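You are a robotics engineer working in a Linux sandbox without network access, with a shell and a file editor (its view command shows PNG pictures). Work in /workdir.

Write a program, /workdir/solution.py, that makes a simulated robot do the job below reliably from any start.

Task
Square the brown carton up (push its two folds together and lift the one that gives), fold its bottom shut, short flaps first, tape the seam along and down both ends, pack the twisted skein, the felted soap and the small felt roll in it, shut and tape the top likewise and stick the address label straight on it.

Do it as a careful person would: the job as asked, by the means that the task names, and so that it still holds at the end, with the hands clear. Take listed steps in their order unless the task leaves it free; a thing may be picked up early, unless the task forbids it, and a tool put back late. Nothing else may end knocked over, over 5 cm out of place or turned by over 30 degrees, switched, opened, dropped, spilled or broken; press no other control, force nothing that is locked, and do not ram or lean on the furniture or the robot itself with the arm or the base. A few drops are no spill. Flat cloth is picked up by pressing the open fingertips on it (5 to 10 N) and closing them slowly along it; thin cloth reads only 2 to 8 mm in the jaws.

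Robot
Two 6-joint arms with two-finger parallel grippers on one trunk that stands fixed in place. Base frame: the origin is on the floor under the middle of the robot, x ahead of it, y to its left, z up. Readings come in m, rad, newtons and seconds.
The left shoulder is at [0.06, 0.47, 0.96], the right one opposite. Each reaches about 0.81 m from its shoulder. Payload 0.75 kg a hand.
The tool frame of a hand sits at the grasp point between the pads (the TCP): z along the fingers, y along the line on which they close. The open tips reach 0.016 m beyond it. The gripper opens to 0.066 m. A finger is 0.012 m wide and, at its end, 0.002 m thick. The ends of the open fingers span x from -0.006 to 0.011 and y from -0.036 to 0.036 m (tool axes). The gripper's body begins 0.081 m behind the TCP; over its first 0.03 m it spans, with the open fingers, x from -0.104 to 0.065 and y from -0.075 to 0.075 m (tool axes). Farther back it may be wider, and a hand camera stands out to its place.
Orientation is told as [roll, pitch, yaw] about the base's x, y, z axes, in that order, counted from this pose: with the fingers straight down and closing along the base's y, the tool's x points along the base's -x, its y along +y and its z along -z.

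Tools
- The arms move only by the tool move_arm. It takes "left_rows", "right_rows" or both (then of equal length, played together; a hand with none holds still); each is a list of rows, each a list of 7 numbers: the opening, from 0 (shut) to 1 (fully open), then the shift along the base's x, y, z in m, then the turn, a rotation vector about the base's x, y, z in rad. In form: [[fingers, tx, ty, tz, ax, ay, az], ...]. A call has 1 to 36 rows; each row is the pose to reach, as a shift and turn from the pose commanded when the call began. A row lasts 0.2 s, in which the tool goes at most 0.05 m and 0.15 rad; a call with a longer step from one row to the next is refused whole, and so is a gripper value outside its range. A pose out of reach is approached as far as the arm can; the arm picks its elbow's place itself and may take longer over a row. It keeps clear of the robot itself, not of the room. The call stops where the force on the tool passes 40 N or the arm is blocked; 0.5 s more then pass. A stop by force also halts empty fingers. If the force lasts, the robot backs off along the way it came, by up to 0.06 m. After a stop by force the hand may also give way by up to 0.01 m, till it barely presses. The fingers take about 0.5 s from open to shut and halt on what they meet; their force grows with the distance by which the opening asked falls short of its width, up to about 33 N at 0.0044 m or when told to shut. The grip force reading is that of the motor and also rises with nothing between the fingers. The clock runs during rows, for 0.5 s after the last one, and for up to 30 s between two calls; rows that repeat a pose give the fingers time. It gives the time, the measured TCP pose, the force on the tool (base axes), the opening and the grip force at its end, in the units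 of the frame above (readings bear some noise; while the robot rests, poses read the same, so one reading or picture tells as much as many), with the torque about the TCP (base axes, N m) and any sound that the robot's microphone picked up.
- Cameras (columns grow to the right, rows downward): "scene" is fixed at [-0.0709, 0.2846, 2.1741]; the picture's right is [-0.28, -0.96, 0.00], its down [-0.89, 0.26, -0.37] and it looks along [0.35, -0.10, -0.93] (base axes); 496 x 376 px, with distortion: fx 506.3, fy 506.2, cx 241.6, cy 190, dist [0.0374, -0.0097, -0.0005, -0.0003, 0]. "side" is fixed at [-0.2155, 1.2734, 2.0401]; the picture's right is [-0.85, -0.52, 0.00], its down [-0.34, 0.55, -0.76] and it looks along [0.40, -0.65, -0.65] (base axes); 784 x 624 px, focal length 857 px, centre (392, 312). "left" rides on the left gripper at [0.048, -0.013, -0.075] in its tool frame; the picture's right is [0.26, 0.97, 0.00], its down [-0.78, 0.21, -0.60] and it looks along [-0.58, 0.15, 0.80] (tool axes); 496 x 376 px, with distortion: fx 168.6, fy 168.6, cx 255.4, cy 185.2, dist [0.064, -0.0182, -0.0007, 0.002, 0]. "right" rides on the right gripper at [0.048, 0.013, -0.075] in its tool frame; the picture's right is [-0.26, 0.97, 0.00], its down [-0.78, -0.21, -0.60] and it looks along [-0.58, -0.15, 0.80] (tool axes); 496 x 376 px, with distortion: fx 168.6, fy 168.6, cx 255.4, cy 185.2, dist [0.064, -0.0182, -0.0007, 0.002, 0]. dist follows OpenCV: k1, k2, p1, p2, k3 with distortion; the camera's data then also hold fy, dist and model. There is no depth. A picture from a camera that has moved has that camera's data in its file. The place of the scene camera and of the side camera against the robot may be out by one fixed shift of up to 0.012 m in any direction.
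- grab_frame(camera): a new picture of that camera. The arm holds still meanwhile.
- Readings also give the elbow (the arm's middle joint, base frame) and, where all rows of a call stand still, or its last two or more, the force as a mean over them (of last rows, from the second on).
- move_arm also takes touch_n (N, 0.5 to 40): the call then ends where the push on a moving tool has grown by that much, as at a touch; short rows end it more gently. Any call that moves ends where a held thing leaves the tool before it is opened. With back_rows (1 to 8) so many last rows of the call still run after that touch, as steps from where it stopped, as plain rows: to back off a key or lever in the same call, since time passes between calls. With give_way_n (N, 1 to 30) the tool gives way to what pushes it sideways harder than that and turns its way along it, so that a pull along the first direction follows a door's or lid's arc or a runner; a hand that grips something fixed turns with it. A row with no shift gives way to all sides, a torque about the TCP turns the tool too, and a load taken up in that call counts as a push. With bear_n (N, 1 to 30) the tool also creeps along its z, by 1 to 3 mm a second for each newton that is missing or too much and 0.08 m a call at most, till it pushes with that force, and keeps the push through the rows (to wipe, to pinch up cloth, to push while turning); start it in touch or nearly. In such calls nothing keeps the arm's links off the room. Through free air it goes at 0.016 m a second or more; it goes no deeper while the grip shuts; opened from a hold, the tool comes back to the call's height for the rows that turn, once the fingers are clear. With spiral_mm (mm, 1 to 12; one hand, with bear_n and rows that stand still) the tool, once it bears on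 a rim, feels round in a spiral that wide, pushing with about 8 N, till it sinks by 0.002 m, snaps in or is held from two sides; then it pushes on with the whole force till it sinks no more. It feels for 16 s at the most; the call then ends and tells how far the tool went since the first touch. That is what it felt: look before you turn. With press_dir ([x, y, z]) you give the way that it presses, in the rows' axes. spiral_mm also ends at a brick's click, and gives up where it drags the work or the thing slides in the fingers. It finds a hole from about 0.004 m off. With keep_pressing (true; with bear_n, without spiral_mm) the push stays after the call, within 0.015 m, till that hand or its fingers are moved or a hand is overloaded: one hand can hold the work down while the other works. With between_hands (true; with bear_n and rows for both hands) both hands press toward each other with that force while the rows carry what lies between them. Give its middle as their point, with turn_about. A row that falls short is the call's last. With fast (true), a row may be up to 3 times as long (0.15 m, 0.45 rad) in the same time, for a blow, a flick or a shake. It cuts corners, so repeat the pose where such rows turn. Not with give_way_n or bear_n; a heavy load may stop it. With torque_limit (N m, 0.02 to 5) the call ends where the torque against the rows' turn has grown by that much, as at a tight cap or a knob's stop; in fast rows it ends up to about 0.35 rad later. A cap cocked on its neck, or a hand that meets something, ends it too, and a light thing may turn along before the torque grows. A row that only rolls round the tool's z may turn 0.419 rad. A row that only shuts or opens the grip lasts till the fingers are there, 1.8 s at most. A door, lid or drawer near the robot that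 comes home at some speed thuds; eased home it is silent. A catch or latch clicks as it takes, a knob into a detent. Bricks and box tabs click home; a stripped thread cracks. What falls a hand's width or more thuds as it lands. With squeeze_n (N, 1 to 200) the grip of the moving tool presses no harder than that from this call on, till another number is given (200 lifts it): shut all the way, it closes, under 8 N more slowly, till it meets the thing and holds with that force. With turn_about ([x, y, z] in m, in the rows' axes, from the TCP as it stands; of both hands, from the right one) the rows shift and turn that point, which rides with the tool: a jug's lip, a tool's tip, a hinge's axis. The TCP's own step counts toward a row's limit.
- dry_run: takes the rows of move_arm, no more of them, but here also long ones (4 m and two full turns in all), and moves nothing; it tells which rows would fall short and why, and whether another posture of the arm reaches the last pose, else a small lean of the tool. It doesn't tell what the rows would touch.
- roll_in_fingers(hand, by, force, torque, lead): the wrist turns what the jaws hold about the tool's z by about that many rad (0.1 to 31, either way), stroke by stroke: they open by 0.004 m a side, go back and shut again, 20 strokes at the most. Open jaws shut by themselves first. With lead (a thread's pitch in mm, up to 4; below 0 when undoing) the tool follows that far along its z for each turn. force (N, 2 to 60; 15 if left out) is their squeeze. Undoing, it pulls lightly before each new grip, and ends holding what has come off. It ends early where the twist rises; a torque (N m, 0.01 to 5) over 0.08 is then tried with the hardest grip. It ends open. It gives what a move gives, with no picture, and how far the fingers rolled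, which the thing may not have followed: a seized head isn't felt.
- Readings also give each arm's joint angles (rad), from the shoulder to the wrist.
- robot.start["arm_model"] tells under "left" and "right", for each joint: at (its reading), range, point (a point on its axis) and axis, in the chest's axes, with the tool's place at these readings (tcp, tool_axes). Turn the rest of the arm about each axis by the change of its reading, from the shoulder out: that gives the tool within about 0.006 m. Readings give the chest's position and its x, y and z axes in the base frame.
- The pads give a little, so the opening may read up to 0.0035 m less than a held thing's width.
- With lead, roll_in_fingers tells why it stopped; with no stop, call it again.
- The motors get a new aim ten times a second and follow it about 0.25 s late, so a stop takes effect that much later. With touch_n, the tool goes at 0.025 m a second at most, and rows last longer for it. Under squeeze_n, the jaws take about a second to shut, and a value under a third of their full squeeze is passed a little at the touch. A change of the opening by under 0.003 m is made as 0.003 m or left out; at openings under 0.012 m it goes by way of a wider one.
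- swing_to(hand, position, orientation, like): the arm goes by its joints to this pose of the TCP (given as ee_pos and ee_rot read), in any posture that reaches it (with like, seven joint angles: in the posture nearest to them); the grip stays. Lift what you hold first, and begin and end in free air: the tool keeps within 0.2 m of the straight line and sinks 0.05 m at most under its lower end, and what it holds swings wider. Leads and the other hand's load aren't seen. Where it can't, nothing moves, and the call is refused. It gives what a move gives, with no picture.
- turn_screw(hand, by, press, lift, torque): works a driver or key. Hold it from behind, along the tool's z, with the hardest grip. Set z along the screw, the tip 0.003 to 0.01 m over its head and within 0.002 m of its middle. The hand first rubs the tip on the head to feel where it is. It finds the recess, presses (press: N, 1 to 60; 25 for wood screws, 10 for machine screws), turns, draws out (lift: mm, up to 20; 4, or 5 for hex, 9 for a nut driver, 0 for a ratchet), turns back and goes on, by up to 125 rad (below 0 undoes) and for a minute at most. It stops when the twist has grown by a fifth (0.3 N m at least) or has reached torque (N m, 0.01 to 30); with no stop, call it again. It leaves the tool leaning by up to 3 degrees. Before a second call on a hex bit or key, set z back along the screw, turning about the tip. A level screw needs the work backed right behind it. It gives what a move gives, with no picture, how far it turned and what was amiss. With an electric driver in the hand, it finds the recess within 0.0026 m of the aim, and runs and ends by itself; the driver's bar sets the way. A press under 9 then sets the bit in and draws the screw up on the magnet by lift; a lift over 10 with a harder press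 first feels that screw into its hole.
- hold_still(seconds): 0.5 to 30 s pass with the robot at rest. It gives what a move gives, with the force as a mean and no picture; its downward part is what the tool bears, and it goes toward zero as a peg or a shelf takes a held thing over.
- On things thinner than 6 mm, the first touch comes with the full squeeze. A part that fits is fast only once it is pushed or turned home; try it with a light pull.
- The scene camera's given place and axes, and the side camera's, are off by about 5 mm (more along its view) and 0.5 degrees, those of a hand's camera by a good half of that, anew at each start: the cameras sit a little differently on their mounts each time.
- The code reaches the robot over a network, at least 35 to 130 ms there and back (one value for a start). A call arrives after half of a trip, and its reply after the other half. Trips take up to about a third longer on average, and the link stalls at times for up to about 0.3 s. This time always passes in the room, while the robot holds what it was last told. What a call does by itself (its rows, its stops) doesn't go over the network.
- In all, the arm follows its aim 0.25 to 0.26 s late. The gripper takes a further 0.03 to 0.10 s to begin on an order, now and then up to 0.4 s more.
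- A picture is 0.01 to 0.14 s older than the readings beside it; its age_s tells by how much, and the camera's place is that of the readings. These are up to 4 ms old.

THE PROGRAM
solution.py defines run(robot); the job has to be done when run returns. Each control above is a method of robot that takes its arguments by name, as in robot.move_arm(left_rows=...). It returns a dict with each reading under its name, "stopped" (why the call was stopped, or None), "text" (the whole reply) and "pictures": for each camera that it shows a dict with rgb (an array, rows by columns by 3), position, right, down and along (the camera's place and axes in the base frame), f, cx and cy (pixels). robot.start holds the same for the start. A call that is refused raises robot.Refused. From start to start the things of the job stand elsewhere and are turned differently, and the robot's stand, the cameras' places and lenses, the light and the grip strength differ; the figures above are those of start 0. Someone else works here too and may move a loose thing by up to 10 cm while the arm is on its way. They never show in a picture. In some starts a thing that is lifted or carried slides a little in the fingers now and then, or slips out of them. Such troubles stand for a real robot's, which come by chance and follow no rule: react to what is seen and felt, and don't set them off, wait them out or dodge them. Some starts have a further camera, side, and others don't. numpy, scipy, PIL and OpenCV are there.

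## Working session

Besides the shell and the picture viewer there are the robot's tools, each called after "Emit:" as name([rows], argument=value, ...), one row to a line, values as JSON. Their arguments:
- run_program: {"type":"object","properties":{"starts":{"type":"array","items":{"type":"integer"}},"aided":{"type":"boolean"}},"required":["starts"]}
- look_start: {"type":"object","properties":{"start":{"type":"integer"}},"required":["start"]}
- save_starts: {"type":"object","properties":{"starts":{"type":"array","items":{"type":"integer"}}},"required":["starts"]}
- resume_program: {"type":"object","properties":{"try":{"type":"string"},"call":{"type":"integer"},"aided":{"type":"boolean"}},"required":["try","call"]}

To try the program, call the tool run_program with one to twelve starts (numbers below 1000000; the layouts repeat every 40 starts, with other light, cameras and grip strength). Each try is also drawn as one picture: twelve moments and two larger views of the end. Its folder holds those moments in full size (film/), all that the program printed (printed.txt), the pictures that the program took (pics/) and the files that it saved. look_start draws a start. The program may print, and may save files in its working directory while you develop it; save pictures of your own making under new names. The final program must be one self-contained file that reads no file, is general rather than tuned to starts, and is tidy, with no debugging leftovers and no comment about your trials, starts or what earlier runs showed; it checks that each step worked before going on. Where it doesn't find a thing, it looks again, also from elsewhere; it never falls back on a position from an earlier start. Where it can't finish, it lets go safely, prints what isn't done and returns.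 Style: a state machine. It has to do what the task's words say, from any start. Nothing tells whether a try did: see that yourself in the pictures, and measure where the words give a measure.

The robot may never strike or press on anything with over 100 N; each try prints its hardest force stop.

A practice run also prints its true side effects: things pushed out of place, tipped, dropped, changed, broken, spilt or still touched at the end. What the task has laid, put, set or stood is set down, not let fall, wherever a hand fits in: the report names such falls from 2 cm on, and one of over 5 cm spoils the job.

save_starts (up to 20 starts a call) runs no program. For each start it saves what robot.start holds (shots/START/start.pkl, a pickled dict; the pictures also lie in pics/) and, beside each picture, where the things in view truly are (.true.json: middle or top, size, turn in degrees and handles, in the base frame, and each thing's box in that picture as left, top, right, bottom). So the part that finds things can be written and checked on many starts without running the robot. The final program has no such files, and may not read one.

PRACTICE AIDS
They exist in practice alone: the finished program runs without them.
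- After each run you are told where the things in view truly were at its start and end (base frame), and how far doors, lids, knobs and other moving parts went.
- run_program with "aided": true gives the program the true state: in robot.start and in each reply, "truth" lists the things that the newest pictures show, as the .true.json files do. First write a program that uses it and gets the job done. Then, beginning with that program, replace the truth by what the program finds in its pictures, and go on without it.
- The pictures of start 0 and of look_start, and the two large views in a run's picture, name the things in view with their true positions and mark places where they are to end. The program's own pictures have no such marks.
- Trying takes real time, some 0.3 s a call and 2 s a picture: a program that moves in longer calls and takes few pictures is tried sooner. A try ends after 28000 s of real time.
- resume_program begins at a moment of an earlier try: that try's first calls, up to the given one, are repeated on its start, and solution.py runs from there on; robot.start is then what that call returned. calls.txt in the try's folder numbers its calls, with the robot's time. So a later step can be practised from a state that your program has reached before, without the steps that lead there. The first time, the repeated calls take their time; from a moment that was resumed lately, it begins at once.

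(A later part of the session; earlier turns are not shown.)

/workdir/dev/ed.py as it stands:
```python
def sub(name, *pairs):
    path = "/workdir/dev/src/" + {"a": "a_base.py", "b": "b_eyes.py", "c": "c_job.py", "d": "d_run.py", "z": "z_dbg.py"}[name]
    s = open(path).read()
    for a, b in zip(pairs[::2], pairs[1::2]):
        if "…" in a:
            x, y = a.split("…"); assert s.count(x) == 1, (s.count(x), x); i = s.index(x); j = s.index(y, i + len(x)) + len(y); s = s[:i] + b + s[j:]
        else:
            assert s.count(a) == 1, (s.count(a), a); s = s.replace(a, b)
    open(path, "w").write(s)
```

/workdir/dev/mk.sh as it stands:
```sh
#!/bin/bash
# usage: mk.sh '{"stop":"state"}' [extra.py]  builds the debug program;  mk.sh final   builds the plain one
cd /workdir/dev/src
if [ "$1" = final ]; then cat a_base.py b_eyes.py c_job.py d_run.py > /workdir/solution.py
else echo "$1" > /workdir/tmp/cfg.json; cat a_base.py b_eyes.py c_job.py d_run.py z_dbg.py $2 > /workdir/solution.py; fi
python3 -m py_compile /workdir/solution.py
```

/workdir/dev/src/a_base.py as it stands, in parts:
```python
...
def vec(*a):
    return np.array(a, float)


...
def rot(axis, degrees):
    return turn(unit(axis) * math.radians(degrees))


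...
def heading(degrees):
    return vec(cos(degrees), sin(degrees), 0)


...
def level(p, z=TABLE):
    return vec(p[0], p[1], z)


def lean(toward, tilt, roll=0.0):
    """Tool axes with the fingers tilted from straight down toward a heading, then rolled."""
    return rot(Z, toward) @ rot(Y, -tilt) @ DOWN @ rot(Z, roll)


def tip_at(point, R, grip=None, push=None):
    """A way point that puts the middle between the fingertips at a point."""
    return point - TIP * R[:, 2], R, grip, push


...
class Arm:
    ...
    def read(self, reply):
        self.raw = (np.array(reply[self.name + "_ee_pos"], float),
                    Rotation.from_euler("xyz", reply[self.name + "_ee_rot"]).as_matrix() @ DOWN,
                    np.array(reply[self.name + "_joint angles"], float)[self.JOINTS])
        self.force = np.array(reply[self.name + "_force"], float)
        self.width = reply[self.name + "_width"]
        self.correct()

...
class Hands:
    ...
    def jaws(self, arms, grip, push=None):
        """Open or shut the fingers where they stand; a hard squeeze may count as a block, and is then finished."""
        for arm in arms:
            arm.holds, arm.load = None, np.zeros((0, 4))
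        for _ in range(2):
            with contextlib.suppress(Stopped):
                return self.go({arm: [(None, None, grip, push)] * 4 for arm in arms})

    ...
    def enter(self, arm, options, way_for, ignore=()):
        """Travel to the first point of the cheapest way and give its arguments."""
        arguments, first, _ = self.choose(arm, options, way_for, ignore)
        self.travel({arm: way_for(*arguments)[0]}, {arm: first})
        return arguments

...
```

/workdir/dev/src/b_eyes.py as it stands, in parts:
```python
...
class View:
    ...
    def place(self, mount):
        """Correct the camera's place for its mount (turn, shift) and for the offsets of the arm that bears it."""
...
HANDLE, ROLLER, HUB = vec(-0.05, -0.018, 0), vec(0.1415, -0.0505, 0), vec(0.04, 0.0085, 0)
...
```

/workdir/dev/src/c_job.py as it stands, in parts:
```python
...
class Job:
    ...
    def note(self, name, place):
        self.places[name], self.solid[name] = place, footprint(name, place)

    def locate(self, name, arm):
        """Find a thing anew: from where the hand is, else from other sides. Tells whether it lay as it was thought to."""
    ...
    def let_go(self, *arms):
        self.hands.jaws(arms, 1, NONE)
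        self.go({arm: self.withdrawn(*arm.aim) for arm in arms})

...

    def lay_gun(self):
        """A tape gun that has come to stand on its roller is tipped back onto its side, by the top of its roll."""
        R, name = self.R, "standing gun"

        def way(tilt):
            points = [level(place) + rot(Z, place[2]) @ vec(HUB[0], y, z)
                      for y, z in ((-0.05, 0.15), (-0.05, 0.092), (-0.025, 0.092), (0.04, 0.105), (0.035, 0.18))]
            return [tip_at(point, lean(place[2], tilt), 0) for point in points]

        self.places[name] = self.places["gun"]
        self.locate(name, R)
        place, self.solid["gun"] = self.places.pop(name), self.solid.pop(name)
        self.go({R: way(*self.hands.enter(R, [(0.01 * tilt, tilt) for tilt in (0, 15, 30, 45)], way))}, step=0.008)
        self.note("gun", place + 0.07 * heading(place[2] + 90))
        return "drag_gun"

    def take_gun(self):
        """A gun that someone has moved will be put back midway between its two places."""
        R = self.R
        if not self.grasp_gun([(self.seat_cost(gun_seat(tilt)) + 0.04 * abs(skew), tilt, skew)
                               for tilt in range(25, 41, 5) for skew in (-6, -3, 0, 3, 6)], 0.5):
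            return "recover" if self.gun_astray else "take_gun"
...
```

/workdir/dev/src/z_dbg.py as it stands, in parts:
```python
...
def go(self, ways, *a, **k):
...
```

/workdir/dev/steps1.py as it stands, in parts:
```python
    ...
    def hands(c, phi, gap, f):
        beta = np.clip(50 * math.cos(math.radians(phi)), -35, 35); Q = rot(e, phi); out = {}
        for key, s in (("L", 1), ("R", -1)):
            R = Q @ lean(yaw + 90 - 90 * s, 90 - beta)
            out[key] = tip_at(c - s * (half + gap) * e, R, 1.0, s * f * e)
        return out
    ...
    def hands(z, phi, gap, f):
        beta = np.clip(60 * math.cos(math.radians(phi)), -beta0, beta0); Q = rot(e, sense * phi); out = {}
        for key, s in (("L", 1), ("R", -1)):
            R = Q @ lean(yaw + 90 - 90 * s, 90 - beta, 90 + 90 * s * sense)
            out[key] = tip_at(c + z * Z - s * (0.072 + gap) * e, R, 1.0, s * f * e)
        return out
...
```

```bash
cd /workdir && grep -n "def let_go" -A8 dev/src/c_job.py; python3 - <<'EOF'
exec(open('/workdir/dev/ed.py').read())
sub("c", '''    def lay_gun(self):…        return "drag_gun"

    def take_gun''', '''    def lay_gun(self):
        """A tape gun that has come to stand on its roller is taken by the top of its roll and leant back onto its side."""
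        R, name = self.R, "standing gun"

        def way(tilt, roll):
            edge = level(place) + rot(Z, place[2]) @ vec(HUB[0], 0.029, 0)
            top, axes = rot(Z, place[2]) @ vec(0, -0.029, 0.09), lean(place[2], tilt, roll)
            tips = [rot(heading(place[2]), -angle) for angle in (0, 14, 28, 42)]
            return [tip_at(edge + top + 0.06 * Z, axes, 1)] + [tip_at(edge + tip @ top, tip @ axes) for tip in tips]

        self.places[name] = self.places["gun"]
        self.locate(name, R)
        place, self.solid["gun"] = self.places.pop(name), self.solid.pop(name)
        poses = way(*self.hands.enter(R, [(0.01 * tilt, tilt, roll) for tilt in (0, 15, 30) for roll in (0, 180)], way))
        self.go({R: poses[1]}, step=0.01)
        self.hands.jaws([R], 0)
        self.go({R: poses[2:]}, step=0.008)
        self.note("gun", place + 0.07 * heading(place[2] + 90))
        return "recover"

    def take_gun''',
 '''        self.note("gun", place + 0.07 * heading(place[2] + 90))
        return "recover"''', '''        self.note("gun", place + 0.07 * heading(place[2] + 90))
        self.let_go(R)
        return "drag_gun"''')
EOF
dev/mk.sh '{"max":8,"lines":2,"stop":"inspect"}'
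```

```text
493:    def let_go(self, *arms):
494-        self.hands.jaws(arms, 1, NONE)
495-        self.go({arm: self.withdrawn(*arm.aim) for arm in arms})
496-
497-    def swing(self, p, R, after, heights, sense=1):
498-        """The way of a hand that holds the carton while this turns into another pose; heights are those of its middle."""
499-        start, axis = self.carton, sense * rotvec(after.attitude @ self.carton.attitude.T)
500-        way = []
501-        for k, height in zip(np.linspace(0, 1, len(heights)), heights):
```

Emit:
resume_program(try="172_start179", call=279, aided=true)

```text
start 179: the program ran to its end; ended at 517 s after 34 calls; force stops 0; side effects: none; picture: runs/174_start179/film.png
truly, at the start (base frame, m): twisted skein middle [0.348, 0.301, 0.758], turned -75.0 degrees; brown carton inside top [0.413, 0.042, 0.813], turned -105.0 degrees; felted soap middle [0.514, 0.214, 0.756], turned -52.0 degrees; small felt roll middle [0.524, 0.399, 0.759], turned 176.0 degrees; address label middle [0.539, -0.529, 0.815], turned -100.0 degrees; brown carton back bottom flap middle [0.337, -0.082, 0.751], turned to 0.0 degrees (shut 90.0, open 0.0); brown carton back wall middle [0.421, -0.104, 0.751], turned to 178.0 degrees (shut 90.0, open 0.0); brown carton left bottom flap middle [0.386, 0.086, 0.748], turned to 0.0 degrees (shut 90.0, open 0.0); brown carton back top flap middle [0.504, -0.126, 0.751], turned to 0.0 degrees (shut 90.0, open 0.0); brown carton front bottom flap middle [0.373, 0.053, 0.742], turned to 0.0 degrees (shut 90.0, open 0.0); brown carton left wall middle [0.465, 0.065, 0.748], turned to 2.0 degrees (shut 90.0, open 0.0); brown carton front top flap middle [0.54, 0.009, 0.742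], turned to 0.0 degrees (shut 90.0, open 0.0); leaflet middle [0.677, 0.23, 0.887], turned -91.0 degrees; teal tape gun middle [0.49, -0.312, 0.769], turned 4.0 degrees; brown carton left top flap middle [0.545, 0.044, 0.748], turned to 0.0 degrees (shut 90.0, open 0.0); bobbin winder plug middle [0.802, 0.26, 0.995], turned 90.0 degrees
truly, at the end (base frame, m): brown carton middle [0.337, -0.057, 0.861], turned -23.0 degrees; twisted skein middle [0.348, 0.301, 0.758], turned -75.0 degrees; brown carton inside top [0.365, 0.009, 0.906], turned -23.0 degrees; felted soap middle [0.523, 0.28, 0.756], turned -25.0 degrees; small felt roll middle [0.524, 0.399, 0.759], turned 176.0 degrees; address label middle [0.539, -0.529, 0.815], turned -100.0 degrees; teal tape gun middle [0.488, -0.307, 0.769], turned 5.0 degrees; brown carton back bottom flap middle [0.385, 0.039, 0.912], turned to 90.3 degrees (shut 90.0, open 0.0); brown carton left bottom flap middle [0.302, 0.034, 0.908], turned to 90.0 degrees (shut 90.0, open 0.0); brown carton back wall middle [0.399, 0.072, 0.861], turned to 92.8 degrees (shut 90.0, open 0.0); brown carton right bottom flap middle [0.434, -0.019, 0.908], turned to 90.2 degrees (shut 90.0, open 0.0); brown carton front bottom flap middle [0.351, -0.025, 0.912], turned to 90.3 degrees (shut 90.0, open 0.0); label feeder middle [0.565, -0.533, 0.777], turned -100.0 degrees; brown carton left wall middle [0.27, 0.05, 0.861], turned to 87.2 degrees (shut 90.0, open 0.0); brown carton right wall middle [0.466, -0.034, 0.861], turned to 87.2 degrees (shut 90.0, open 0.0); brown carton front top flap middle [0.339, -0.053, 0.775], turned to 7.3 degrees (shut 90.0, open 0.0)
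truly, parts that move: brown carton back bottom flap turns from 90 (shut) to 0 (open) degrees: 0 at the start, 0 to 90.3 on the way, 90.3 at the end; brown carton back wall turns from 90 (shut) to 0 (open) degrees: 178 at the start, 92.8 to 178 on the way, 92.8 at the end; brown carton left bottom flap turns from 90 (shut) to 0 (open) degrees: 0 at the start, 0 to 90 on the way, 90 at the end; brown carton back top flap turns from 90 (shut) to 0 (open) degrees: 0 at the start, 0 to 1.9 on the way, 1.9 at the end; brown carton front bottom flap turns from 90 (shut) to 0 (open) degrees: 0 at the start, 0 to 90.3 on the way, 90.3 at the end; brown carton left wall turns from 90 (shut) to 0 (open) degrees: 2 at the start, 2 to 87.2 on the way, 87.2 at the end; brown carton front top flap turns from 90 (shut) to 0 (open) degrees: 0 at the start, 0 to 7.3 on the way, 7.3 at the end; brown carton left top flap turns from 90 (shut) to 0 (open) degrees: 0 at the start, 0 to 0 on the way, 0 at the end
resumed 173_start179/state279.key drag_gun 0.000
drag_gun@279 lay_gun@291 drag_gun@299 recover@309 inspect@313 -> inspect
```

```bash
cd /workdir && dev/mk.sh '{"max":8,"lines":2}'
```

```text
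(no output)
```

Emit:
run_program(starts=[187,188,189,190,191,192,193,194,195,196], aided=true)

```text
start 187: the program ran to its end; ended at 942 s after 549 calls; force stops 0; side effects: none; picture: runs/175_start187/film.png
truly, at the start (base frame, m): brown carton middle [0.43, 0.114, 0.742], turned -87.0 degrees; twisted skein middle [0.332, 0.393, 0.758], turned -89.0 degrees; brown carton inside top [0.386, 0.111, 0.813], turned -87.0 degrees; felted soap middle [0.467, 0.287, 0.756], turned 104.0 degrees; small felt roll middle [0.447, 0.414, 0.759], turned 168.0 degrees; address label middle [0.547, -0.437, 0.815], turned -70.0 degrees; brown carton back bottom flap middle [0.351, -0.03, 0.751], turned to 0.0 degrees (shut 90.0, open 0.0); brown carton back wall middle [0.437, -0.026, 0.751], turned to 178.0 degrees (shut 90.0, open 0.0); leaflet middle [0.669, 0.326, 0.887], turned -95.0 degrees; brown carton front bottom flap middle [0.344, 0.109, 0.742], turned to 0.0 degrees (shut 90.0, open 0.0); brown carton back top flap middle [0.523, -0.022, 0.751], turned to 0.0 degrees (shut 90.0, open 0.0); brown carton left bottom flap middle [0.346, 0.145, 0.748], turned to 0.0 degrees (shut 90.0, open 0.0); brown carton left wall middle [0.429, 0.149, 0.748], turned to 2.0 degrees (shut 90.0, open 0.0); brown carton left top flap middle [0.511, 0.153, 0.748], turned to 0.0 degrees (shut 90.0, open 0.0); teal tape gun middle [0.502, -0.232, 0.769], turned -6.0 degrees; brown carton front top flap middle [0.517, 0.118, 0.742], turned to 0.0 degrees (shut 90.0, open 0.0)
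truly, at the end (base frame, m): brown carton middle [0.359, -0.051, 0.792], turned 151.0 degrees; twisted skein middle [0.35, -0.01, 0.766], turned -26.0 degrees; brown carton inside top [0.393, 0.012, 0.748], turned 151.0 degrees; felted soap middle [0.387, 0.056, 0.762], turned 149.0 degrees; small felt roll middle [0.361, 0.026, 0.789], turned 153.0 degrees; address label middle [0.385, -0.011, 0.845], turned 61.0 degrees; brown carton right top flap middle [0.329, 0.05, 0.839], turned to 90.0 degrees (shut 90.0, open 0.0); brown carton front top flap middle [0.376, -0.019, 0.843], turned to 90.3 degrees (shut 90.0, open 0.0); brown carton back top flap middle [0.405, 0.047, 0.843], turned to 90.3 degrees (shut 90.0, open 0.0); brown carton left top flap middle [0.452, -0.022, 0.839], turned to 90.0 degrees (shut 90.0, open 0.0); brown carton right wall middle [0.297, 0.065, 0.792], turned to 87.2 degrees (shut 90.0, open 0.0); brown carton back wall middle [0.422, 0.078, 0.792], turned to 92.8 degrees (shut 90.0, open 0.0); brown carton left wall middle [0.484, -0.037, 0.792], turned to 87.2 degrees (shut 90.0, open 0.0); brown carton front bottom flap middle [0.376, -0.019, 0.742], turned to 90.0 degrees (shut 90.0, open 0.0); brown carton back bottom flap middle [0.405, 0.047, 0.742], turned to 90.0 degrees (shut 90.0, open 0.0); teal tape gun middle [0.5, -0.244, 0.769], turned -4.0 degrees
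truly, parts that move: brown carton back bottom flap turns from 90 (shut) to 0 (open) degrees: 0 at the start, -0.3 to 90.4 on the way, 90 at the end; brown carton back wall turns from 90 (shut) to 0 (open) degrees: 178 at the start, 45 to 178 on the way, 92.8 at the end; brown carton front bottom flap turns from 90 (shut) to 0 (open) degrees: 0 at the start, -4.1 to 90.7 on the way, 90 at the end; brown carton back top flap turns from 90 (shut) to 0 (open) degrees: 0 at the start, -37.5 to 90.3 on the way, 90.3 at the end; brown carton left bottom flap turns from 90 (shut) to 0 (open) degrees: 0 at the start, -2.2 to 114.3 on the way, 89.7 at the end; brown carton left wall turns from 90 (shut) to 0 (open) degrees: 2 at the start, 2 to 135 on the way, 87.2 at the end; brown carton left top flap turns from 90 (shut) to 0 (open) degrees: 0 at the start, -2 to 163.3 on the way, 90 at the end; brown carton front top flap turns from 90 (shut) to 0 (open) degrees: 0 at the start, -38.4 to 90.4 on the way, 90.3 at the end
survey@0 make_room@31 slide@31 inspect_lying@37 make_room@41 square@41 inspect_lying@60 stand_up@64 short@78 crease_far@97 near@111 right@134 left@140 take_gun@147 right_gun@155 tape@160 put_gun@199 check_tape@204 tip_over@212 set_upright@226 spread@240 pick@253 stow@267 pick@279 stow@296 pick@309 stow@324 pick@336 gather@342 short@354 crease_far@379 near@392 right@415 left@421 take_gun@428 right_gun@436 tape@442 put_gun@483 check_tape@488 take_label@499 stick_label@514 press_label@536 -> done

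start 188: the program ran to its end; ended at 898 s after 539 calls; force stops 0; side effects: none; picture: runs/175_start188/film.png
truly, at the start (base frame, m): brown carton middle [0.426, 0.064, 0.742], turned -96.0 degrees; twisted skein middle [0.351, 0.282, 0.758], turned -62.0 degrees; brown carton inside top [0.382, 0.068, 0.813], turned -96.0 degrees; felted soap middle [0.456, 0.373, 0.756], turned 89.0 degrees; small felt roll middle [0.561, 0.293, 0.759], turned -107.0 degrees; address label middle [0.505, -0.526, 0.815], turned -79.0 degrees; brown carton back bottom flap middle [0.326, -0.067, 0.751], turned to 0.0 degrees (shut 90.0, open 0.0); brown carton left bottom flap middle [0.347, 0.107, 0.748], turned to 0.0 degrees (shut 90.0, open 0.0); brown carton back wall middle [0.412, -0.075, 0.751], turned to 178.0 degrees (shut 90.0, open 0.0); brown carton front bottom flap middle [0.34, 0.072, 0.742], turned to 0.0 degrees (shut 90.0, open 0.0); brown carton left wall middle [0.429, 0.099, 0.748], turned to 2.0 degrees (shut 90.0, open 0.0); brown carton left top flap middle [0.511, 0.091, 0.748], turned to 0.0 degrees (shut 90.0, open 0.0); brown carton back top flap middle [0.498, -0.084, 0.751], turned to 0.0 degrees (shut 90.0, open 0.0); leaflet middle [0.684, 0.197, 0.887], turned -91.0 degrees; brown carton front top flap middle [0.512, 0.056, 0.742], turned to 0.0 degrees (shut 90.0, open 0.0)
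truly, at the end (base frame, m): brown carton middle [0.361, -0.054, 0.792], turned 152.0 degrees; twisted skein middle [0.347, -0.018, 0.766], turned -25.0 degrees; brown carton inside top [0.395, 0.009, 0.748], turned 152.0 degrees; felted soap middle [0.389, 0.051, 0.762], turned 149.0 degrees; small felt roll middle [0.354, 0.019, 0.782], turned 154.0 degrees; address label middle [0.387, -0.014, 0.845], turned 63.0 degrees; brown carton front top flap middle [0.378, -0.023, 0.843], turned to 90.3 degrees (shut 90.0, open 0.0); brown carton right top flap middle [0.33, 0.046, 0.839], turned to 90.0 degrees (shut 90.0, open 0.0); brown carton back top flap middle [0.406, 0.044, 0.843], turned to 90.3 degrees (shut 90.0, open 0.0); brown carton left top flap middle [0.454, -0.025, 0.838], turned to 91.3 degrees (shut 90.0, open 0.0); brown carton right wall middle [0.298, 0.061, 0.792], turned to 87.2 degrees (shut 90.0, open 0.0); brown carton back wall middle [0.423, 0.075, 0.792], turned to 92.8 degrees (shut 90.0, open 0.0); brown carton left wall middle [0.486, -0.04, 0.792], turned to 87.2 degrees (shut 90.0, open 0.0); brown carton front bottom flap middle [0.378, -0.023, 0.742], turned to 90.0 degrees (shut 90.0, open 0.0); brown carton back bottom flap middle [0.406, 0.044, 0.742], turned to 90.0 degrees (shut 90.0, open 0.0); brown carton left bottom flap middle [0.454, -0.025, 0.745], turned to 89.7 degrees (shut 90.0, open 0.0)
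truly, parts that move: brown carton back bottom flap turns from 90 (shut) to 0 (open) degrees: 0 at the start, 0 to 90.3 on the way, 90 at the end; brown carton left bottom flap turns from 90 (shut) to 0 (open) degrees: 0 at the start, -2.2 to 107.2 on the way, 89.7 at the end; brown carton back wall turns from 90 (shut) to 0 (open) degrees: 178 at the start, 45 to 178 on the way, 92.8 at the end; brown carton front bottom flap turns from 90 (shut) to 0 (open) degrees: 0 at the start, -4.8 to 90.5 on the way, 90 at the end; brown carton left wall turns from 90 (shut) to 0 (open) degrees: 2 at the start, 2 to 135 on the way, 87.2 at the end; brown carton left top flap turns from 90 (shut) to 0 (open) degrees: 0 at the start, -1.9 to 160.4 on the way, 91.3 at the end; brown carton back top flap turns from 90 (shut) to 0 (open) degrees: 0 at the start, -37 to 90.4 on the way, 90.3 at the end; brown carton front top flap turns from 90 (shut) to 0 (open) degrees: 0 at the start, -37.7 to 90.4 on the way, 90.3 at the end
survey@0 make_room@31 square@31 inspect_lying@50 stand_up@54 short@68 crease_far@87 near@100 right@123 left@129 take_gun@136 right_gun@144 tape@149 put_gun@190 check_tape@195 tip_over@203 set_upright@217 spread@231 pick@244 stow@258 pick@270 stow@286 pick@299 stow@314 pick@325 gather@331 short@343 crease_far@368 near@382 right@405 left@411 take_gun@418 right_gun@426 tape@432 put_gun@471 check_tape@476 take_label@487 stick_label@503 press_label@526 -> done

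start 189: the program ran to its end; ended at 961 s after 560 calls; force stops 0; side effects: none; picture: runs/175_start189/film.png
truly, at the start (base frame, m): brown carton middle [0.415, 0.16, 0.742], turned -90.0 degrees; twisted skein middle [0.29, 0.398, 0.758], turned -61.0 degrees; brown carton inside top [0.37, 0.16, 0.813], turned -90.0 degrees; felted soap middle [0.423, 0.394, 0.756], turned -96.0 degrees; small felt roll middle [0.418, 0.529, 0.759], turned 55.0 degrees; address label middle [0.445, -0.36, 0.815], turned -90.0 degrees; brown carton back bottom flap middle [0.329, 0.02, 0.751], turned to 0.0 degrees (shut 90.0, open 0.0); brown carton back wall middle [0.415, 0.02, 0.751], turned to 178.0 degrees (shut 90.0, open 0.0); brown carton front bottom flap middle [0.329, 0.16, 0.742], turned to 0.0 degrees (shut 90.0, open 0.0); brown carton left bottom flap middle [0.333, 0.195, 0.748], turned to 0.0 degrees (shut 90.0, open 0.0); brown carton left wall middle [0.415, 0.195, 0.748], turned to 2.0 degrees (shut 90.0, open 0.0); brown carton back top flap middle [0.501, 0.02, 0.751], turned to 0.0 degrees (shut 90.0, open 0.0); brown carton front top flap middle [0.501, 0.16, 0.742], turned to 0.0 degrees (shut 90.0, open 0.0); brown carton left top flap middle [0.497, 0.195, 0.748], turned to 0.0 degrees (shut 90.0, open 0.0); teal tape gun middle [0.439, -0.193, 0.769], turned 6.0 degrees; leaflet middle [0.634, 0.37, 0.887], turned -90.0 degrees
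truly, at the end (base frame, m): brown carton middle [0.354, -0.054, 0.792], turned 151.0 degrees; twisted skein middle [0.344, -0.012, 0.766], turned 147.0 degrees; brown carton inside top [0.389, 0.009, 0.748], turned 151.0 degrees; felted soap middle [0.383, 0.049, 0.762], turned -29.0 degrees; small felt roll middle [0.354, 0.022, 0.791], turned 151.0 degrees; address label middle [0.372, -0.01, 0.845], turned -118.0 degrees; brown carton front top flap middle [0.372, -0.022, 0.843], turned to 90.3 degrees (shut 90.0, open 0.0); brown carton right top flap middle [0.325, 0.047, 0.839], turned to 90.0 degrees (shut 90.0, open 0.0); brown carton back top flap middle [0.401, 0.044, 0.843], turned to 90.3 degrees (shut 90.0, open 0.0); brown carton left top flap middle [0.448, -0.026, 0.839], turned to 90.0 degrees (shut 90.0, open 0.0); brown carton right wall middle [0.293, 0.063, 0.792], turned to 87.2 degrees (shut 90.0, open 0.0); brown carton back wall middle [0.419, 0.075, 0.792], turned to 92.8 degrees (shut 90.0, open 0.0); teal tape gun middle [0.44, -0.206, 0.769], turned 7.0 degrees; brown carton left wall middle [0.48, -0.042, 0.792], turned to 87.2 degrees (shut 90.0, open 0.0); brown carton front bottom flap middle [0.372, -0.022, 0.742], turned to 90.0 degrees (shut 90.0, open 0.0); brown carton back bottom flap middle [0.401, 0.044, 0.742], turned to 90.0 degrees (shut 90.0, open 0.0)
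truly, parts that move: brown carton back bottom flap turns from 90 (shut) to 0 (open) degrees: 0 at the start, 0 to 90.3 on the way, 90 at the end; brown carton back wall turns from 90 (shut) to 0 (open) degrees: 178 at the start, 45 to 178 on the way, 92.8 at the end; brown carton front bottom flap turns from 90 (shut) to 0 (open) degrees: 0 at the start, -4.3 to 90.5 on the way, 90 at the end; brown carton left bottom flap turns from 90 (shut) to 0 (open) degrees: 0 at the start, -1.5 to 104.8 on the way, 89.7 at the end; brown carton left wall turns from 90 (shut) to 0 (open) degrees: 2 at the start, 2 to 135 on the way, 87.2 at the end; brown carton back top flap turns from 90 (shut) to 0 (open) degrees: 0 at the start, -37.1 to 90.3 on the way, 90.3 at the end; brown carton front top flap turns from 90 (shut) to 0 (open) degrees: 0 at the start, -37.3 to 90.4 on the way, 90.3 at the end; brown carton left top flap turns from 90 (shut) to 0 (open) degrees: 0 at the start, -2.8 to 161.7 on the way, 90 at the end
survey@0 make_room@32 slide@32 inspect_lying@38 make_room@42 square@42 inspect_lying@58 make_room@62 square@62 inspect_lying@81 stand_up@85 short@99 crease_far@118 near@130 right@153 left@159 take_gun@166 right_gun@174 tape@179 put_gun@218 check_tape@223 tip_over@231 set_upright@245 spread@259 pick@272 stow@287 pick@299 stow@313 pick@326 stow@340 pick@352 gather@358 short@370 crease_far@395 near@408 right@431 left@437 take_gun@444 right_gun@452 tape@458 put_gun@500 check_tape@505 take_label@517 stick_label@527 press_label@547 -> done

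start 190: the program ran to its end; ended at 945 s after 553 calls; force stops 0; side effects: none; picture: runs/175_start190/film.png
truly, at the start (base frame, m): brown carton middle [0.415, 0.094, 0.742], turned -80.0 degrees; twisted skein middle [0.403, 0.4, 0.758], turned 98.0 degrees; brown carton inside top [0.372, 0.086, 0.813], turned -80.0 degrees; felted soap middle [0.512, 0.279, 0.756], turned -65.0 degrees; small felt roll middle [0.521, 0.459, 0.759], turned 50.0 degrees; address label middle [0.472, -0.412, 0.815], turned -104.0 degrees; brown carton back bottom flap middle [0.355, -0.059, 0.751], turned to 0.0 degrees (shut 90.0, open 0.0); brown carton back wall middle [0.44, -0.044, 0.751], turned to 178.0 degrees (shut 90.0, open 0.0); brown carton front bottom flap middle [0.331, 0.079, 0.742], turned to 0.0 degrees (shut 90.0, open 0.0); brown carton left bottom flap middle [0.328, 0.114, 0.748], turned to 0.0 degrees (shut 90.0, open 0.0); brown carton back top flap middle [0.525, -0.028, 0.751], turned to 0.0 degrees (shut 90.0, open 0.0); brown carton left wall middle [0.409, 0.129, 0.748], turned to 2.0 degrees (shut 90.0, open 0.0); brown carton front top flap middle [0.5, 0.109, 0.742], turned to 0.0 degrees (shut 90.0, open 0.0); teal tape gun middle [0.505, -0.218, 0.769], turned 17.0 degrees; brown carton left top flap middle [0.49, 0.143, 0.748], turned to 0.0 degrees (shut 90.0, open 0.0); leaflet middle [0.681, 0.33, 0.887], turned -90.0 degrees
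truly, at the end (base frame, m): brown carton middle [0.354, -0.051, 0.792], turned 154.0 degrees; twisted skein middle [0.338, -0.021, 0.766], turned 154.0 degrees; brown carton inside top [0.385, 0.013, 0.748], turned 154.0 degrees; felted soap middle [0.375, 0.056, 0.762], turned -27.0 degrees; small felt roll middle [0.35, 0.016, 0.778], turned 155.0 degrees; address label middle [0.368, -0.005, 0.845], turned -116.0 degrees; brown carton front top flap middle [0.37, -0.019, 0.843], turned to 90.3 degrees (shut 90.0, open 0.0); brown carton right top flap middle [0.319, 0.047, 0.839], turned to 90.0 degrees (shut 90.0, open 0.0); brown carton back top flap middle [0.395, 0.049, 0.843], turned to 90.3 degrees (shut 90.0, open 0.0); brown carton left top flap middle [0.446, -0.018, 0.838], turned to 91.3 degrees (shut 90.0, open 0.0); brown carton back wall middle [0.41, 0.081, 0.792], turned to 92.8 degrees (shut 90.0, open 0.0); brown carton right wall middle [0.286, 0.061, 0.792], turned to 87.2 degrees (shut 90.0, open 0.0); brown carton left wall middle [0.479, -0.031, 0.792], turned to 87.2 degrees (shut 90.0, open 0.0); brown carton front bottom flap middle [0.37, -0.019, 0.742], turned to 90.0 degrees (shut 90.0, open 0.0); brown carton back bottom flap middle [0.395, 0.049, 0.742], turned to 90.0 degrees (shut 90.0, open 0.0); teal tape gun middle [0.508, -0.233, 0.769], turned 11.0 degrees
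truly, parts that move: brown carton back bottom flap turns from 90 (shut) to 0 (open) degrees: 0 at the start, 0 to 90.4 on the way, 90 at the end; brown carton back wall turns from 90 (shut) to 0 (open) degrees: 178 at the start, 45 to 178 on the way, 92.8 at the end; brown carton front bottom flap turns from 90 (shut) to 0 (open) degrees: 0 at the start, -4.9 to 90.7 on the way, 90 at the end; brown carton left bottom flap turns from 90 (shut) to 0 (open) degrees: 0 at the start, -1.8 to 106 on the way, 89.7 at the end; brown carton back top flap turns from 90 (shut) to 0 (open) degrees: 0 at the start, -35.7 to 90.4 on the way, 90.3 at the end; brown carton left wall turns from 90 (shut) to 0 (open) degrees: 2 at the start, 2 to 135 on the way, 87.2 at the end; brown carton front top flap turns from 90 (shut) to 0 (open) degrees: 0 at the start, -40.1 to 90.4 on the way, 90.3 at the end; brown carton left top flap turns from 90 (shut) to 0 (open) degrees: 0 at the start, -2.6 to 163.1 on the way, 91.3 at the end
  tape [0.49 0.49 0.43 0.41 0.39 0.39 0.23 0.68 0.61 0.78 0.77]
survey@0 make_room@31 slide@31 inspect_lying@37 make_room@41 square@41 inspect_lying@60 stand_up@64 short@78 crease_far@97 near@110 right@133 left@139 take_gun@146 right_gun@154 tape@160 put_gun@199 check_tape@204 tip_over@212 set_upright@226 spread@240 pick@253 stow@267 pick@279 stow@296 pick@309 stow@331 pick@343 gather@349 short@361 crease_far@386 near@399 right@422 left@428 take_gun@435 right_gun@446 tape@451 put_gun@490 check_tape@495 take_label@506 stick_label@519 press_label@540 -> done

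start 191: the program ran to its end; ended at 967 s after 571 calls; force stops 0; side effects: none; picture: runs/175_start191/film.png
truly, at the start (base frame, m): brown carton middle [0.501, 0.022, 0.742], turned -105.0 degrees; twisted skein middle [0.59, 0.404, 0.758], turned 76.0 degrees; brown carton inside top [0.458, 0.034, 0.813], turned -105.0 degrees; felted soap middle [0.539, 0.253, 0.756], turned 11.0 degrees; small felt roll middle [0.401, 0.349, 0.759], turned -88.0 degrees; address label middle [0.63, -0.465, 0.815], turned -110.0 degrees; brown carton back bottom flap middle [0.382, -0.09, 0.751], turned to 0.0 degrees (shut 90.0, open 0.0); brown carton back wall middle [0.465, -0.113, 0.751], turned to 178.0 degrees (shut 90.0, open 0.0); brown carton left bottom flap middle [0.431, 0.078, 0.748], turned to 0.0 degrees (shut 90.0, open 0.0); brown carton front bottom flap middle [0.418, 0.045, 0.742], turned to 0.0 degrees (shut 90.0, open 0.0); brown carton back top flap middle [0.548, -0.136, 0.751], turned to 0.0 degrees (shut 90.0, open 0.0); brown carton left wall middle [0.511, 0.056, 0.748], turned to 2.0 degrees (shut 90.0, open 0.0); brown carton front top flap middle [0.585, 0.0, 0.742], turned to 0.0 degrees (shut 90.0, open 0.0); brown carton left top flap middle [0.59, 0.034, 0.748], turned to 0.0 degrees (shut 90.0, open 0.0); leaflet middle [0.722, 0.301, 0.887], turned -92.0 degrees; teal tape gun middle [0.589, -0.26, 0.769], turned 4.0 degrees
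truly, at the end (base frame, m): brown carton middle [0.377, -0.068, 0.792], turned 148.0 degrees; twisted skein middle [0.365, -0.034, 0.766], turned 150.0 degrees; brown carton inside top [0.414, -0.008, 0.748], turned 148.0 degrees; felted soap middle [0.411, 0.034, 0.762], turned 144.0 degrees; small felt roll middle [0.377, 0.004, 0.781], turned -32.0 degrees; address label middle [0.396, -0.025, 0.845], turned -122.0 degrees; brown carton right top flap middle [0.353, 0.032, 0.839], turned to 90.0 degrees (shut 90.0, open 0.0); brown carton front top flap middle [0.395, -0.038, 0.843], turned to 90.3 degrees (shut 90.0, open 0.0); brown carton back top flap middle [0.431, 0.025, 0.843], turned to 90.3 degrees (shut 90.0, open 0.0); brown carton left top flap middle [0.473, -0.045, 0.839], turned to 90.0 degrees (shut 90.0, open 0.0); brown carton right wall middle [0.322, 0.05, 0.792], turned to 88.5 degrees (shut 90.0, open 0.0); brown carton back wall middle [0.449, 0.055, 0.792], turned to 91.5 degrees (shut 90.0, open 0.0); brown carton left wall middle [0.504, -0.063, 0.792], turned to 88.5 degrees (shut 90.0, open 0.0); brown carton front bottom flap middle [0.395, -0.038, 0.742], turned to 90.0 degrees (shut 90.0, open 0.0); brown carton back bottom flap middle [0.431, 0.025, 0.742], turned to 90.0 degrees (shut 90.0, open 0.0); brown carton left bottom flap middle [0.473, -0.045, 0.745], turned to 89.7 degrees (shut 90.0, open 0.0)
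truly, parts that move: brown carton back bottom flap turns from 90 (shut) to 0 (open) degrees: 0 at the start, 0 to 90.4 on the way, 90 at the end; brown carton back wall turns from 90 (shut) to 0 (open) degrees: 178 at the start, 45 to 178 on the way, 91.5 at the end; brown carton left bottom flap turns from 90 (shut) to 0 (open) degrees: 0 at the start, -2.1 to 102.8 on the way, 89.7 at the end; brown carton front bottom flap turns from 90 (shut) to 0 (open) degrees: 0 at the start, -4.9 to 90.6 on the way, 90 at the end; brown carton back top flap turns from 90 (shut) to 0 (open) degrees: 0 at the start, -34.6 to 90.3 on the way, 90.3 at the end; brown carton left wall turns from 90 (shut) to 0 (open) degrees: 2 at the start, 2 to 135 on the way, 88.5 at the end; brown carton front top flap turns from 90 (shut) to 0 (open) degrees: 0 at the start, -38.3 to 90.4 on the way, 90.3 at the end; brown carton left top flap turns from 90 (shut) to 0 (open) degrees: 0 at the start, -3.7 to 158.2 on the way, 90 at the end
survey@0 make_room@31 clear@31 make_room@43 slide@43 inspect_lying@50 make_room@54 square@54 inspect_lying@70 make_room@74 square@74 inspect_lying@93 stand_up@97 short@111 crease_far@130 near@143 right@166 left@172 take_gun@179 right_gun@187 tape@192 put_gun@231 check_tape@236 tip_over@244 set_upright@258 spread@272 pick@284 stow@298 pick@310 stow@324 pick@338 stow@352 pick@363 gather@369 short@381 crease_far@406 near@418 right@441 left@447 take_gun@454 right_gun@462 tape@468 put_gun@509 check_tape@514 take_label@525 stick_label@539 press_label@558 -> done

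start 192: the program ran to its end; ended at 975 s after 564 calls; force stops 0; side effects: none; picture: runs/175_start192/film.png
truly, at the start (base frame, m): brown carton middle [0.465, 0.11, 0.742], turned -90.0 degrees; twisted skein middle [0.351, 0.413, 0.758], turned 79.0 degrees; brown carton inside top [0.42, 0.11, 0.813], turned -90.0 degrees; felted soap middle [0.461, 0.316, 0.756], turned -11.0 degrees; small felt roll middle [0.465, 0.459, 0.759], turned -75.0 degrees; address label middle [0.495, -0.41, 0.815], turned -90.0 degrees; brown carton back bottom flap middle [0.379, -0.03, 0.751], turned to 0.0 degrees (shut 90.0, open 0.0); brown carton back wall middle [0.465, -0.03, 0.751], turned to 178.0 degrees (shut 90.0, open 0.0); brown carton front bottom flap middle [0.379, 0.11, 0.742], turned to 0.0 degrees (shut 90.0, open 0.0); brown carton left bottom flap middle [0.383, 0.145, 0.748], turned to 0.0 degrees (shut 90.0, open 0.0); leaflet middle [0.684, 0.32, 0.887], turned -90.0 degrees; brown carton left wall middle [0.465, 0.145, 0.748], turned to 2.0 degrees (shut 90.0, open 0.0); brown carton back top flap middle [0.551, -0.03, 0.751], turned to 0.0 degrees (shut 90.0, open 0.0); teal tape gun middle [0.489, -0.244, 0.769], turned 6.0 degrees; brown carton front top flap middle [0.551, 0.11, 0.742], turned to 0.0 degrees (shut 90.0, open 0.0); brown carton left top flap middle [0.547, 0.145, 0.748], turned to 0.0 degrees (shut 90.0, open 0.0)
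truly, at the end (base frame, m): brown carton middle [0.357, -0.053, 0.792], turned 152.0 degrees; twisted skein middle [0.344, -0.023, 0.766], turned 152.0 degrees; brown carton inside top [0.391, 0.01, 0.748], turned 152.0 degrees; felted soap middle [0.387, 0.051, 0.762], turned 149.0 degrees; small felt roll middle [0.356, 0.014, 0.766], turned -29.0 degrees; address label middle [0.37, -0.011, 0.845], turned -118.0 degrees; brown carton right top flap middle [0.327, 0.046, 0.839], turned to 90.0 degrees (shut 90.0, open 0.0); brown carton front top flap middle [0.374, -0.022, 0.843], turned to 90.3 degrees (shut 90.0, open 0.0); brown carton back top flap middle [0.403, 0.044, 0.843], turned to 90.3 degrees (shut 90.0, open 0.0); brown carton left top flap middle [0.451, -0.024, 0.839], turned to 90.0 degrees (shut 90.0, open 0.0); brown carton right wall middle [0.295, 0.062, 0.792], turned to 87.5 degrees (shut 90.0, open 0.0); brown carton back wall middle [0.42, 0.076, 0.792], turned to 92.5 degrees (shut 90.0, open 0.0); brown carton left wall middle [0.483, -0.039, 0.792], turned to 87.5 degrees (shut 90.0, open 0.0); teal tape gun middle [0.49, -0.253, 0.769], turned 6.0 degrees; brown carton front bottom flap middle [0.374, -0.022, 0.742], turned to 90.0 degrees (shut 90.0, open 0.0); brown carton back bottom flap middle [0.403, 0.044, 0.742], turned to 90.0 degrees (shut 90.0, open 0.0)
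truly, parts that move: brown carton back bottom flap turns from 90 (shut) to 0 (open) degrees: 0 at the start, 0 to 90.4 on the way, 90 at the end; brown carton back wall turns from 90 (shut) to 0 (open) degrees: 178 at the start, 45 to 178 on the way, 92.5 at the end; brown carton front bottom flap turns from 90 (shut) to 0 (open) degrees: 0 at the start, -4.7 to 90.4 on the way, 90 at the end; brown carton left bottom flap turns from 90 (shut) to 0 (open) degrees: 0 at the start, -2.2 to 106 on the way, 89.7 at the end; brown carton left wall turns from 90 (shut) to 0 (open) degrees: 2 at the start, 2 to 135 on the way, 87.5 at the end; brown carton back top flap turns from 90 (shut) to 0 (open) degrees: 0 at the start, -36.9 to 90.4 on the way, 90.3 at the end; brown carton front top flap turns from 90 (shut) to 0 (open) degrees: 0 at the start, -37.1 to 90.4 on the way, 90.3 at the end; brown carton left top flap turns from 90 (shut) to 0 (open) degrees: 0 at the start, -2 to 161.6 on the way, 90 at the end
survey@0 make_room@31 slide@31 inspect_lying@35 make_room@39 slide@39 inspect_lying@45 make_room@49 clear@49 make_room@64 square@64 inspect_lying@83 stand_up@87 short@101 crease_far@120 near@134 right@157 left@163 take_gun@170 right_gun@178 tape@183 put_gun@224 check_tape@229 tip_over@237 set_upright@251 spread@265 pick@278 stow@293 pick@305 stow@319 pick@333 stow@347 pick@359 gather@365 short@377 crease_far@402 near@414 right@437 left@443 take_gun@450 right_gun@458 tape@463 put_gun@502 check_tape@507 take_label@518 stick_label@530 press_label@551 -> done

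start 193: the program ran to its end; ended at 1077 s after 645 calls; force stops 0; side effects: none; picture: runs/175_start193/film.png
truly, at the start (base frame, m): brown carton middle [0.393, -0.018, 0.742], turned -67.0 degrees; twisted skein middle [0.303, 0.208, 0.758], turned -90.0 degrees; brown carton inside top [0.352, -0.035, 0.813], turned -67.0 degrees; felted soap middle [0.377, 0.339, 0.756], turned -104.0 degrees; small felt roll middle [0.436, 0.226, 0.759], turned -167.0 degrees; address label middle [0.371, -0.537, 0.815], turned -56.0 degrees; brown carton back bottom flap middle [0.367, -0.181, 0.751], turned to 0.0 degrees (shut 90.0, open 0.0); brown carton back wall middle [0.447, -0.148, 0.751], turned to 178.0 degrees (shut 90.0, open 0.0); leaflet middle [0.616, 0.226, 0.887], turned -86.0 degrees; teal tape gun middle [0.446, -0.336, 0.769], turned 7.0 degrees; brown carton front bottom flap middle [0.313, -0.051, 0.742], turned to 0.0 degrees (shut 90.0, open 0.0); brown carton back top flap middle [0.526, -0.114, 0.751], turned to 0.0 degrees (shut 90.0, open 0.0); brown carton left top flap middle [0.456, 0.046, 0.748], turned to 0.0 degrees (shut 90.0, open 0.0); brown carton left wall middle [0.38, 0.014, 0.748], turned to 2.0 degrees (shut 90.0, open 0.0); brown carton left bottom flap middle [0.303, -0.018, 0.748], turned to 0.0 degrees (shut 90.0, open 0.0); brown carton front top flap middle [0.473, 0.015, 0.742], turned to 0.0 degrees (shut 90.0, open 0.0)
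truly, at the end (base frame, m): brown carton middle [0.358, -0.051, 0.792], turned 154.0 degrees; twisted skein middle [0.346, -0.019, 0.766], turned 156.0 degrees; brown carton inside top [0.39, 0.014, 0.748], turned 154.0 degrees; felted soap middle [0.386, 0.058, 0.762], turned -31.0 degrees; small felt roll middle [0.35, 0.023, 0.775], turned -26.0 degrees; address label middle [0.38, -0.003, 0.845], turned -116.0 degrees; brown carton front top flap middle [0.374, -0.019, 0.843], turned to 90.3 degrees (shut 90.0, open 0.0); brown carton right top flap middle [0.324, 0.047, 0.839], turned to 90.0 degrees (shut 90.0, open 0.0); brown carton back top flap middle [0.4, 0.049, 0.843], turned to 90.3 degrees (shut 90.0, open 0.0); brown carton left top flap middle [0.45, -0.018, 0.839], turned to 90.0 degrees (shut 90.0, open 0.0); brown carton back wall middle [0.416, 0.081, 0.792], turned to 92.4 degrees (shut 90.0, open 0.0); brown carton right wall middle [0.291, 0.062, 0.792], turned to 87.6 degrees (shut 90.0, open 0.0); brown carton left wall middle [0.483, -0.032, 0.792], turned to 87.6 degrees (shut 90.0, open 0.0); leaflet middle [0.617, 0.226, 0.887], turned -86.0 degrees; brown carton front bottom flap middle [0.374, -0.019, 0.742], turned to 90.0 degrees (shut 90.0, open 0.0); brown carton back bottom flap middle [0.4, 0.049, 0.742], turned to 90.0 degrees (shut 90.0, open 0.0)
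truly, parts that move: brown carton back bottom flap turns from 90 (shut) to 0 (open) degrees: 0 at the start, 0 to 90.4 on the way, 90 at the end; brown carton back wall turns from 90 (shut) to 0 (open) degrees: 178 at the start, 45 to 178 on the way, 92.4 at the end; brown carton front bottom flap turns from 90 (shut) to 0 (open) degrees: 0 at the start, -4.8 to 90.5 on the way, 90 at the end; brown carton back top flap turns from 90 (shut) to 0 (open) degrees: 0 at the start, -37.2 to 90.3 on the way, 90.3 at the end; brown carton left top flap turns from 90 (shut) to 0 (open) degrees: 0 at the start, -0.2 to 159.1 on the way, 90 at the end; brown carton left wall turns from 90 (shut) to 0 (open) degrees: 2 at the start, 2 to 135 on the way, 87.6 at the end; brown carton left bottom flap turns from 90 (shut) to 0 (open) degrees: 0 at the start, -1.5 to 105.4 on the way, 89.7 at the end; brown carton front top flap turns from 90 (shut) to 0 (open) degrees: 0 at the start, -37.6 to 90.4 on the way, 90.3 at the end
  STOP 104 in row 8 (right hand): the arm was blocked (hand on something outside); the comman
square: stopped in row 8 (right hand): the arm was blocked (hand on something outside); the commanded pose is now the measured one
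  STOP 125 in row 9 (right hand): the arm was blocked (hand on something outside); the comman
square: stopped in row 9 (right hand): the arm was blocked (hand on something outside); the commanded pose is now the measured one
survey@0 make_room@31 clear@31 make_room@44 clear@44 make_room@58 slide@58 inspect_lying@65 make_room@69 square@69 inspect_lying@85 make_room@89 square@89 recover@104 inspect_lying@108 make_room@112 square@112 recover@125 inspect_lying@130 make_room@134 square@134 inspect_lying@153 stand_up@157 short@171 crease_far@190 near@204 right@227 left@233 take_gun@240 right_gun@248 tape@253 put_gun@294 check_tape@299 tip_over@307 set_upright@321 spread@335 pick@347 stow@361 pick@373 stow@387 pick@400 stow@415 pick@427 gather@433 short@445 crease_far@470 near@483 right@506 left@512 take_gun@519 right_gun@530 tape@535 put_gun@575 check_tape@580 take_label@592 stick_label@608 press_label@632 -> done

start 194: the program ran to its end; ended at 940 s after 540 calls; force stops 0; side effects: none; picture: runs/175_start194/film.png
truly, at the start (base frame, m): brown carton middle [0.46, 0.18, 0.742], turned -91.0 degrees; twisted skein middle [0.441, 0.476, 0.758], turned -12.0 degrees; brown carton inside top [0.416, 0.181, 0.813], turned -91.0 degrees; felted soap middle [0.5, 0.35, 0.756], turned -96.0 degrees; small felt roll middle [0.578, 0.442, 0.759], turned -83.0 degrees; address label middle [0.545, -0.41, 0.815], turned -90.0 degrees; brown carton back bottom flap middle [0.37, 0.042, 0.751], turned to 0.0 degrees (shut 90.0, open 0.0); brown carton back wall middle [0.457, 0.04, 0.751], turned to 178.0 degrees (shut 90.0, open 0.0); brown carton left bottom flap middle [0.379, 0.217, 0.748], turned to 0.0 degrees (shut 90.0, open 0.0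); brown carton front bottom flap middle [0.374, 0.182, 0.742], turned to 0.0 degrees (shut 90.0, open 0.0); brown carton left wall middle [0.461, 0.215, 0.748], turned to 2.0 degrees (shut 90.0, open 0.0); brown carton back top flap middle [0.543, 0.038, 0.751], turned to 0.0 degrees (shut 90.0, open 0.0); brown carton left top flap middle [0.544, 0.213, 0.748], turned to 0.0 degrees (shut 90.0, open 0.0); brown carton front top flap middle [0.547, 0.178, 0.742], turned to 0.0 degrees (shut 90.0, open 0.0); teal tape gun middle [0.539, -0.243, 0.769], turned 6.0 degrees; leaflet middle [0.734, 0.32, 0.887], turned -90.0 degrees
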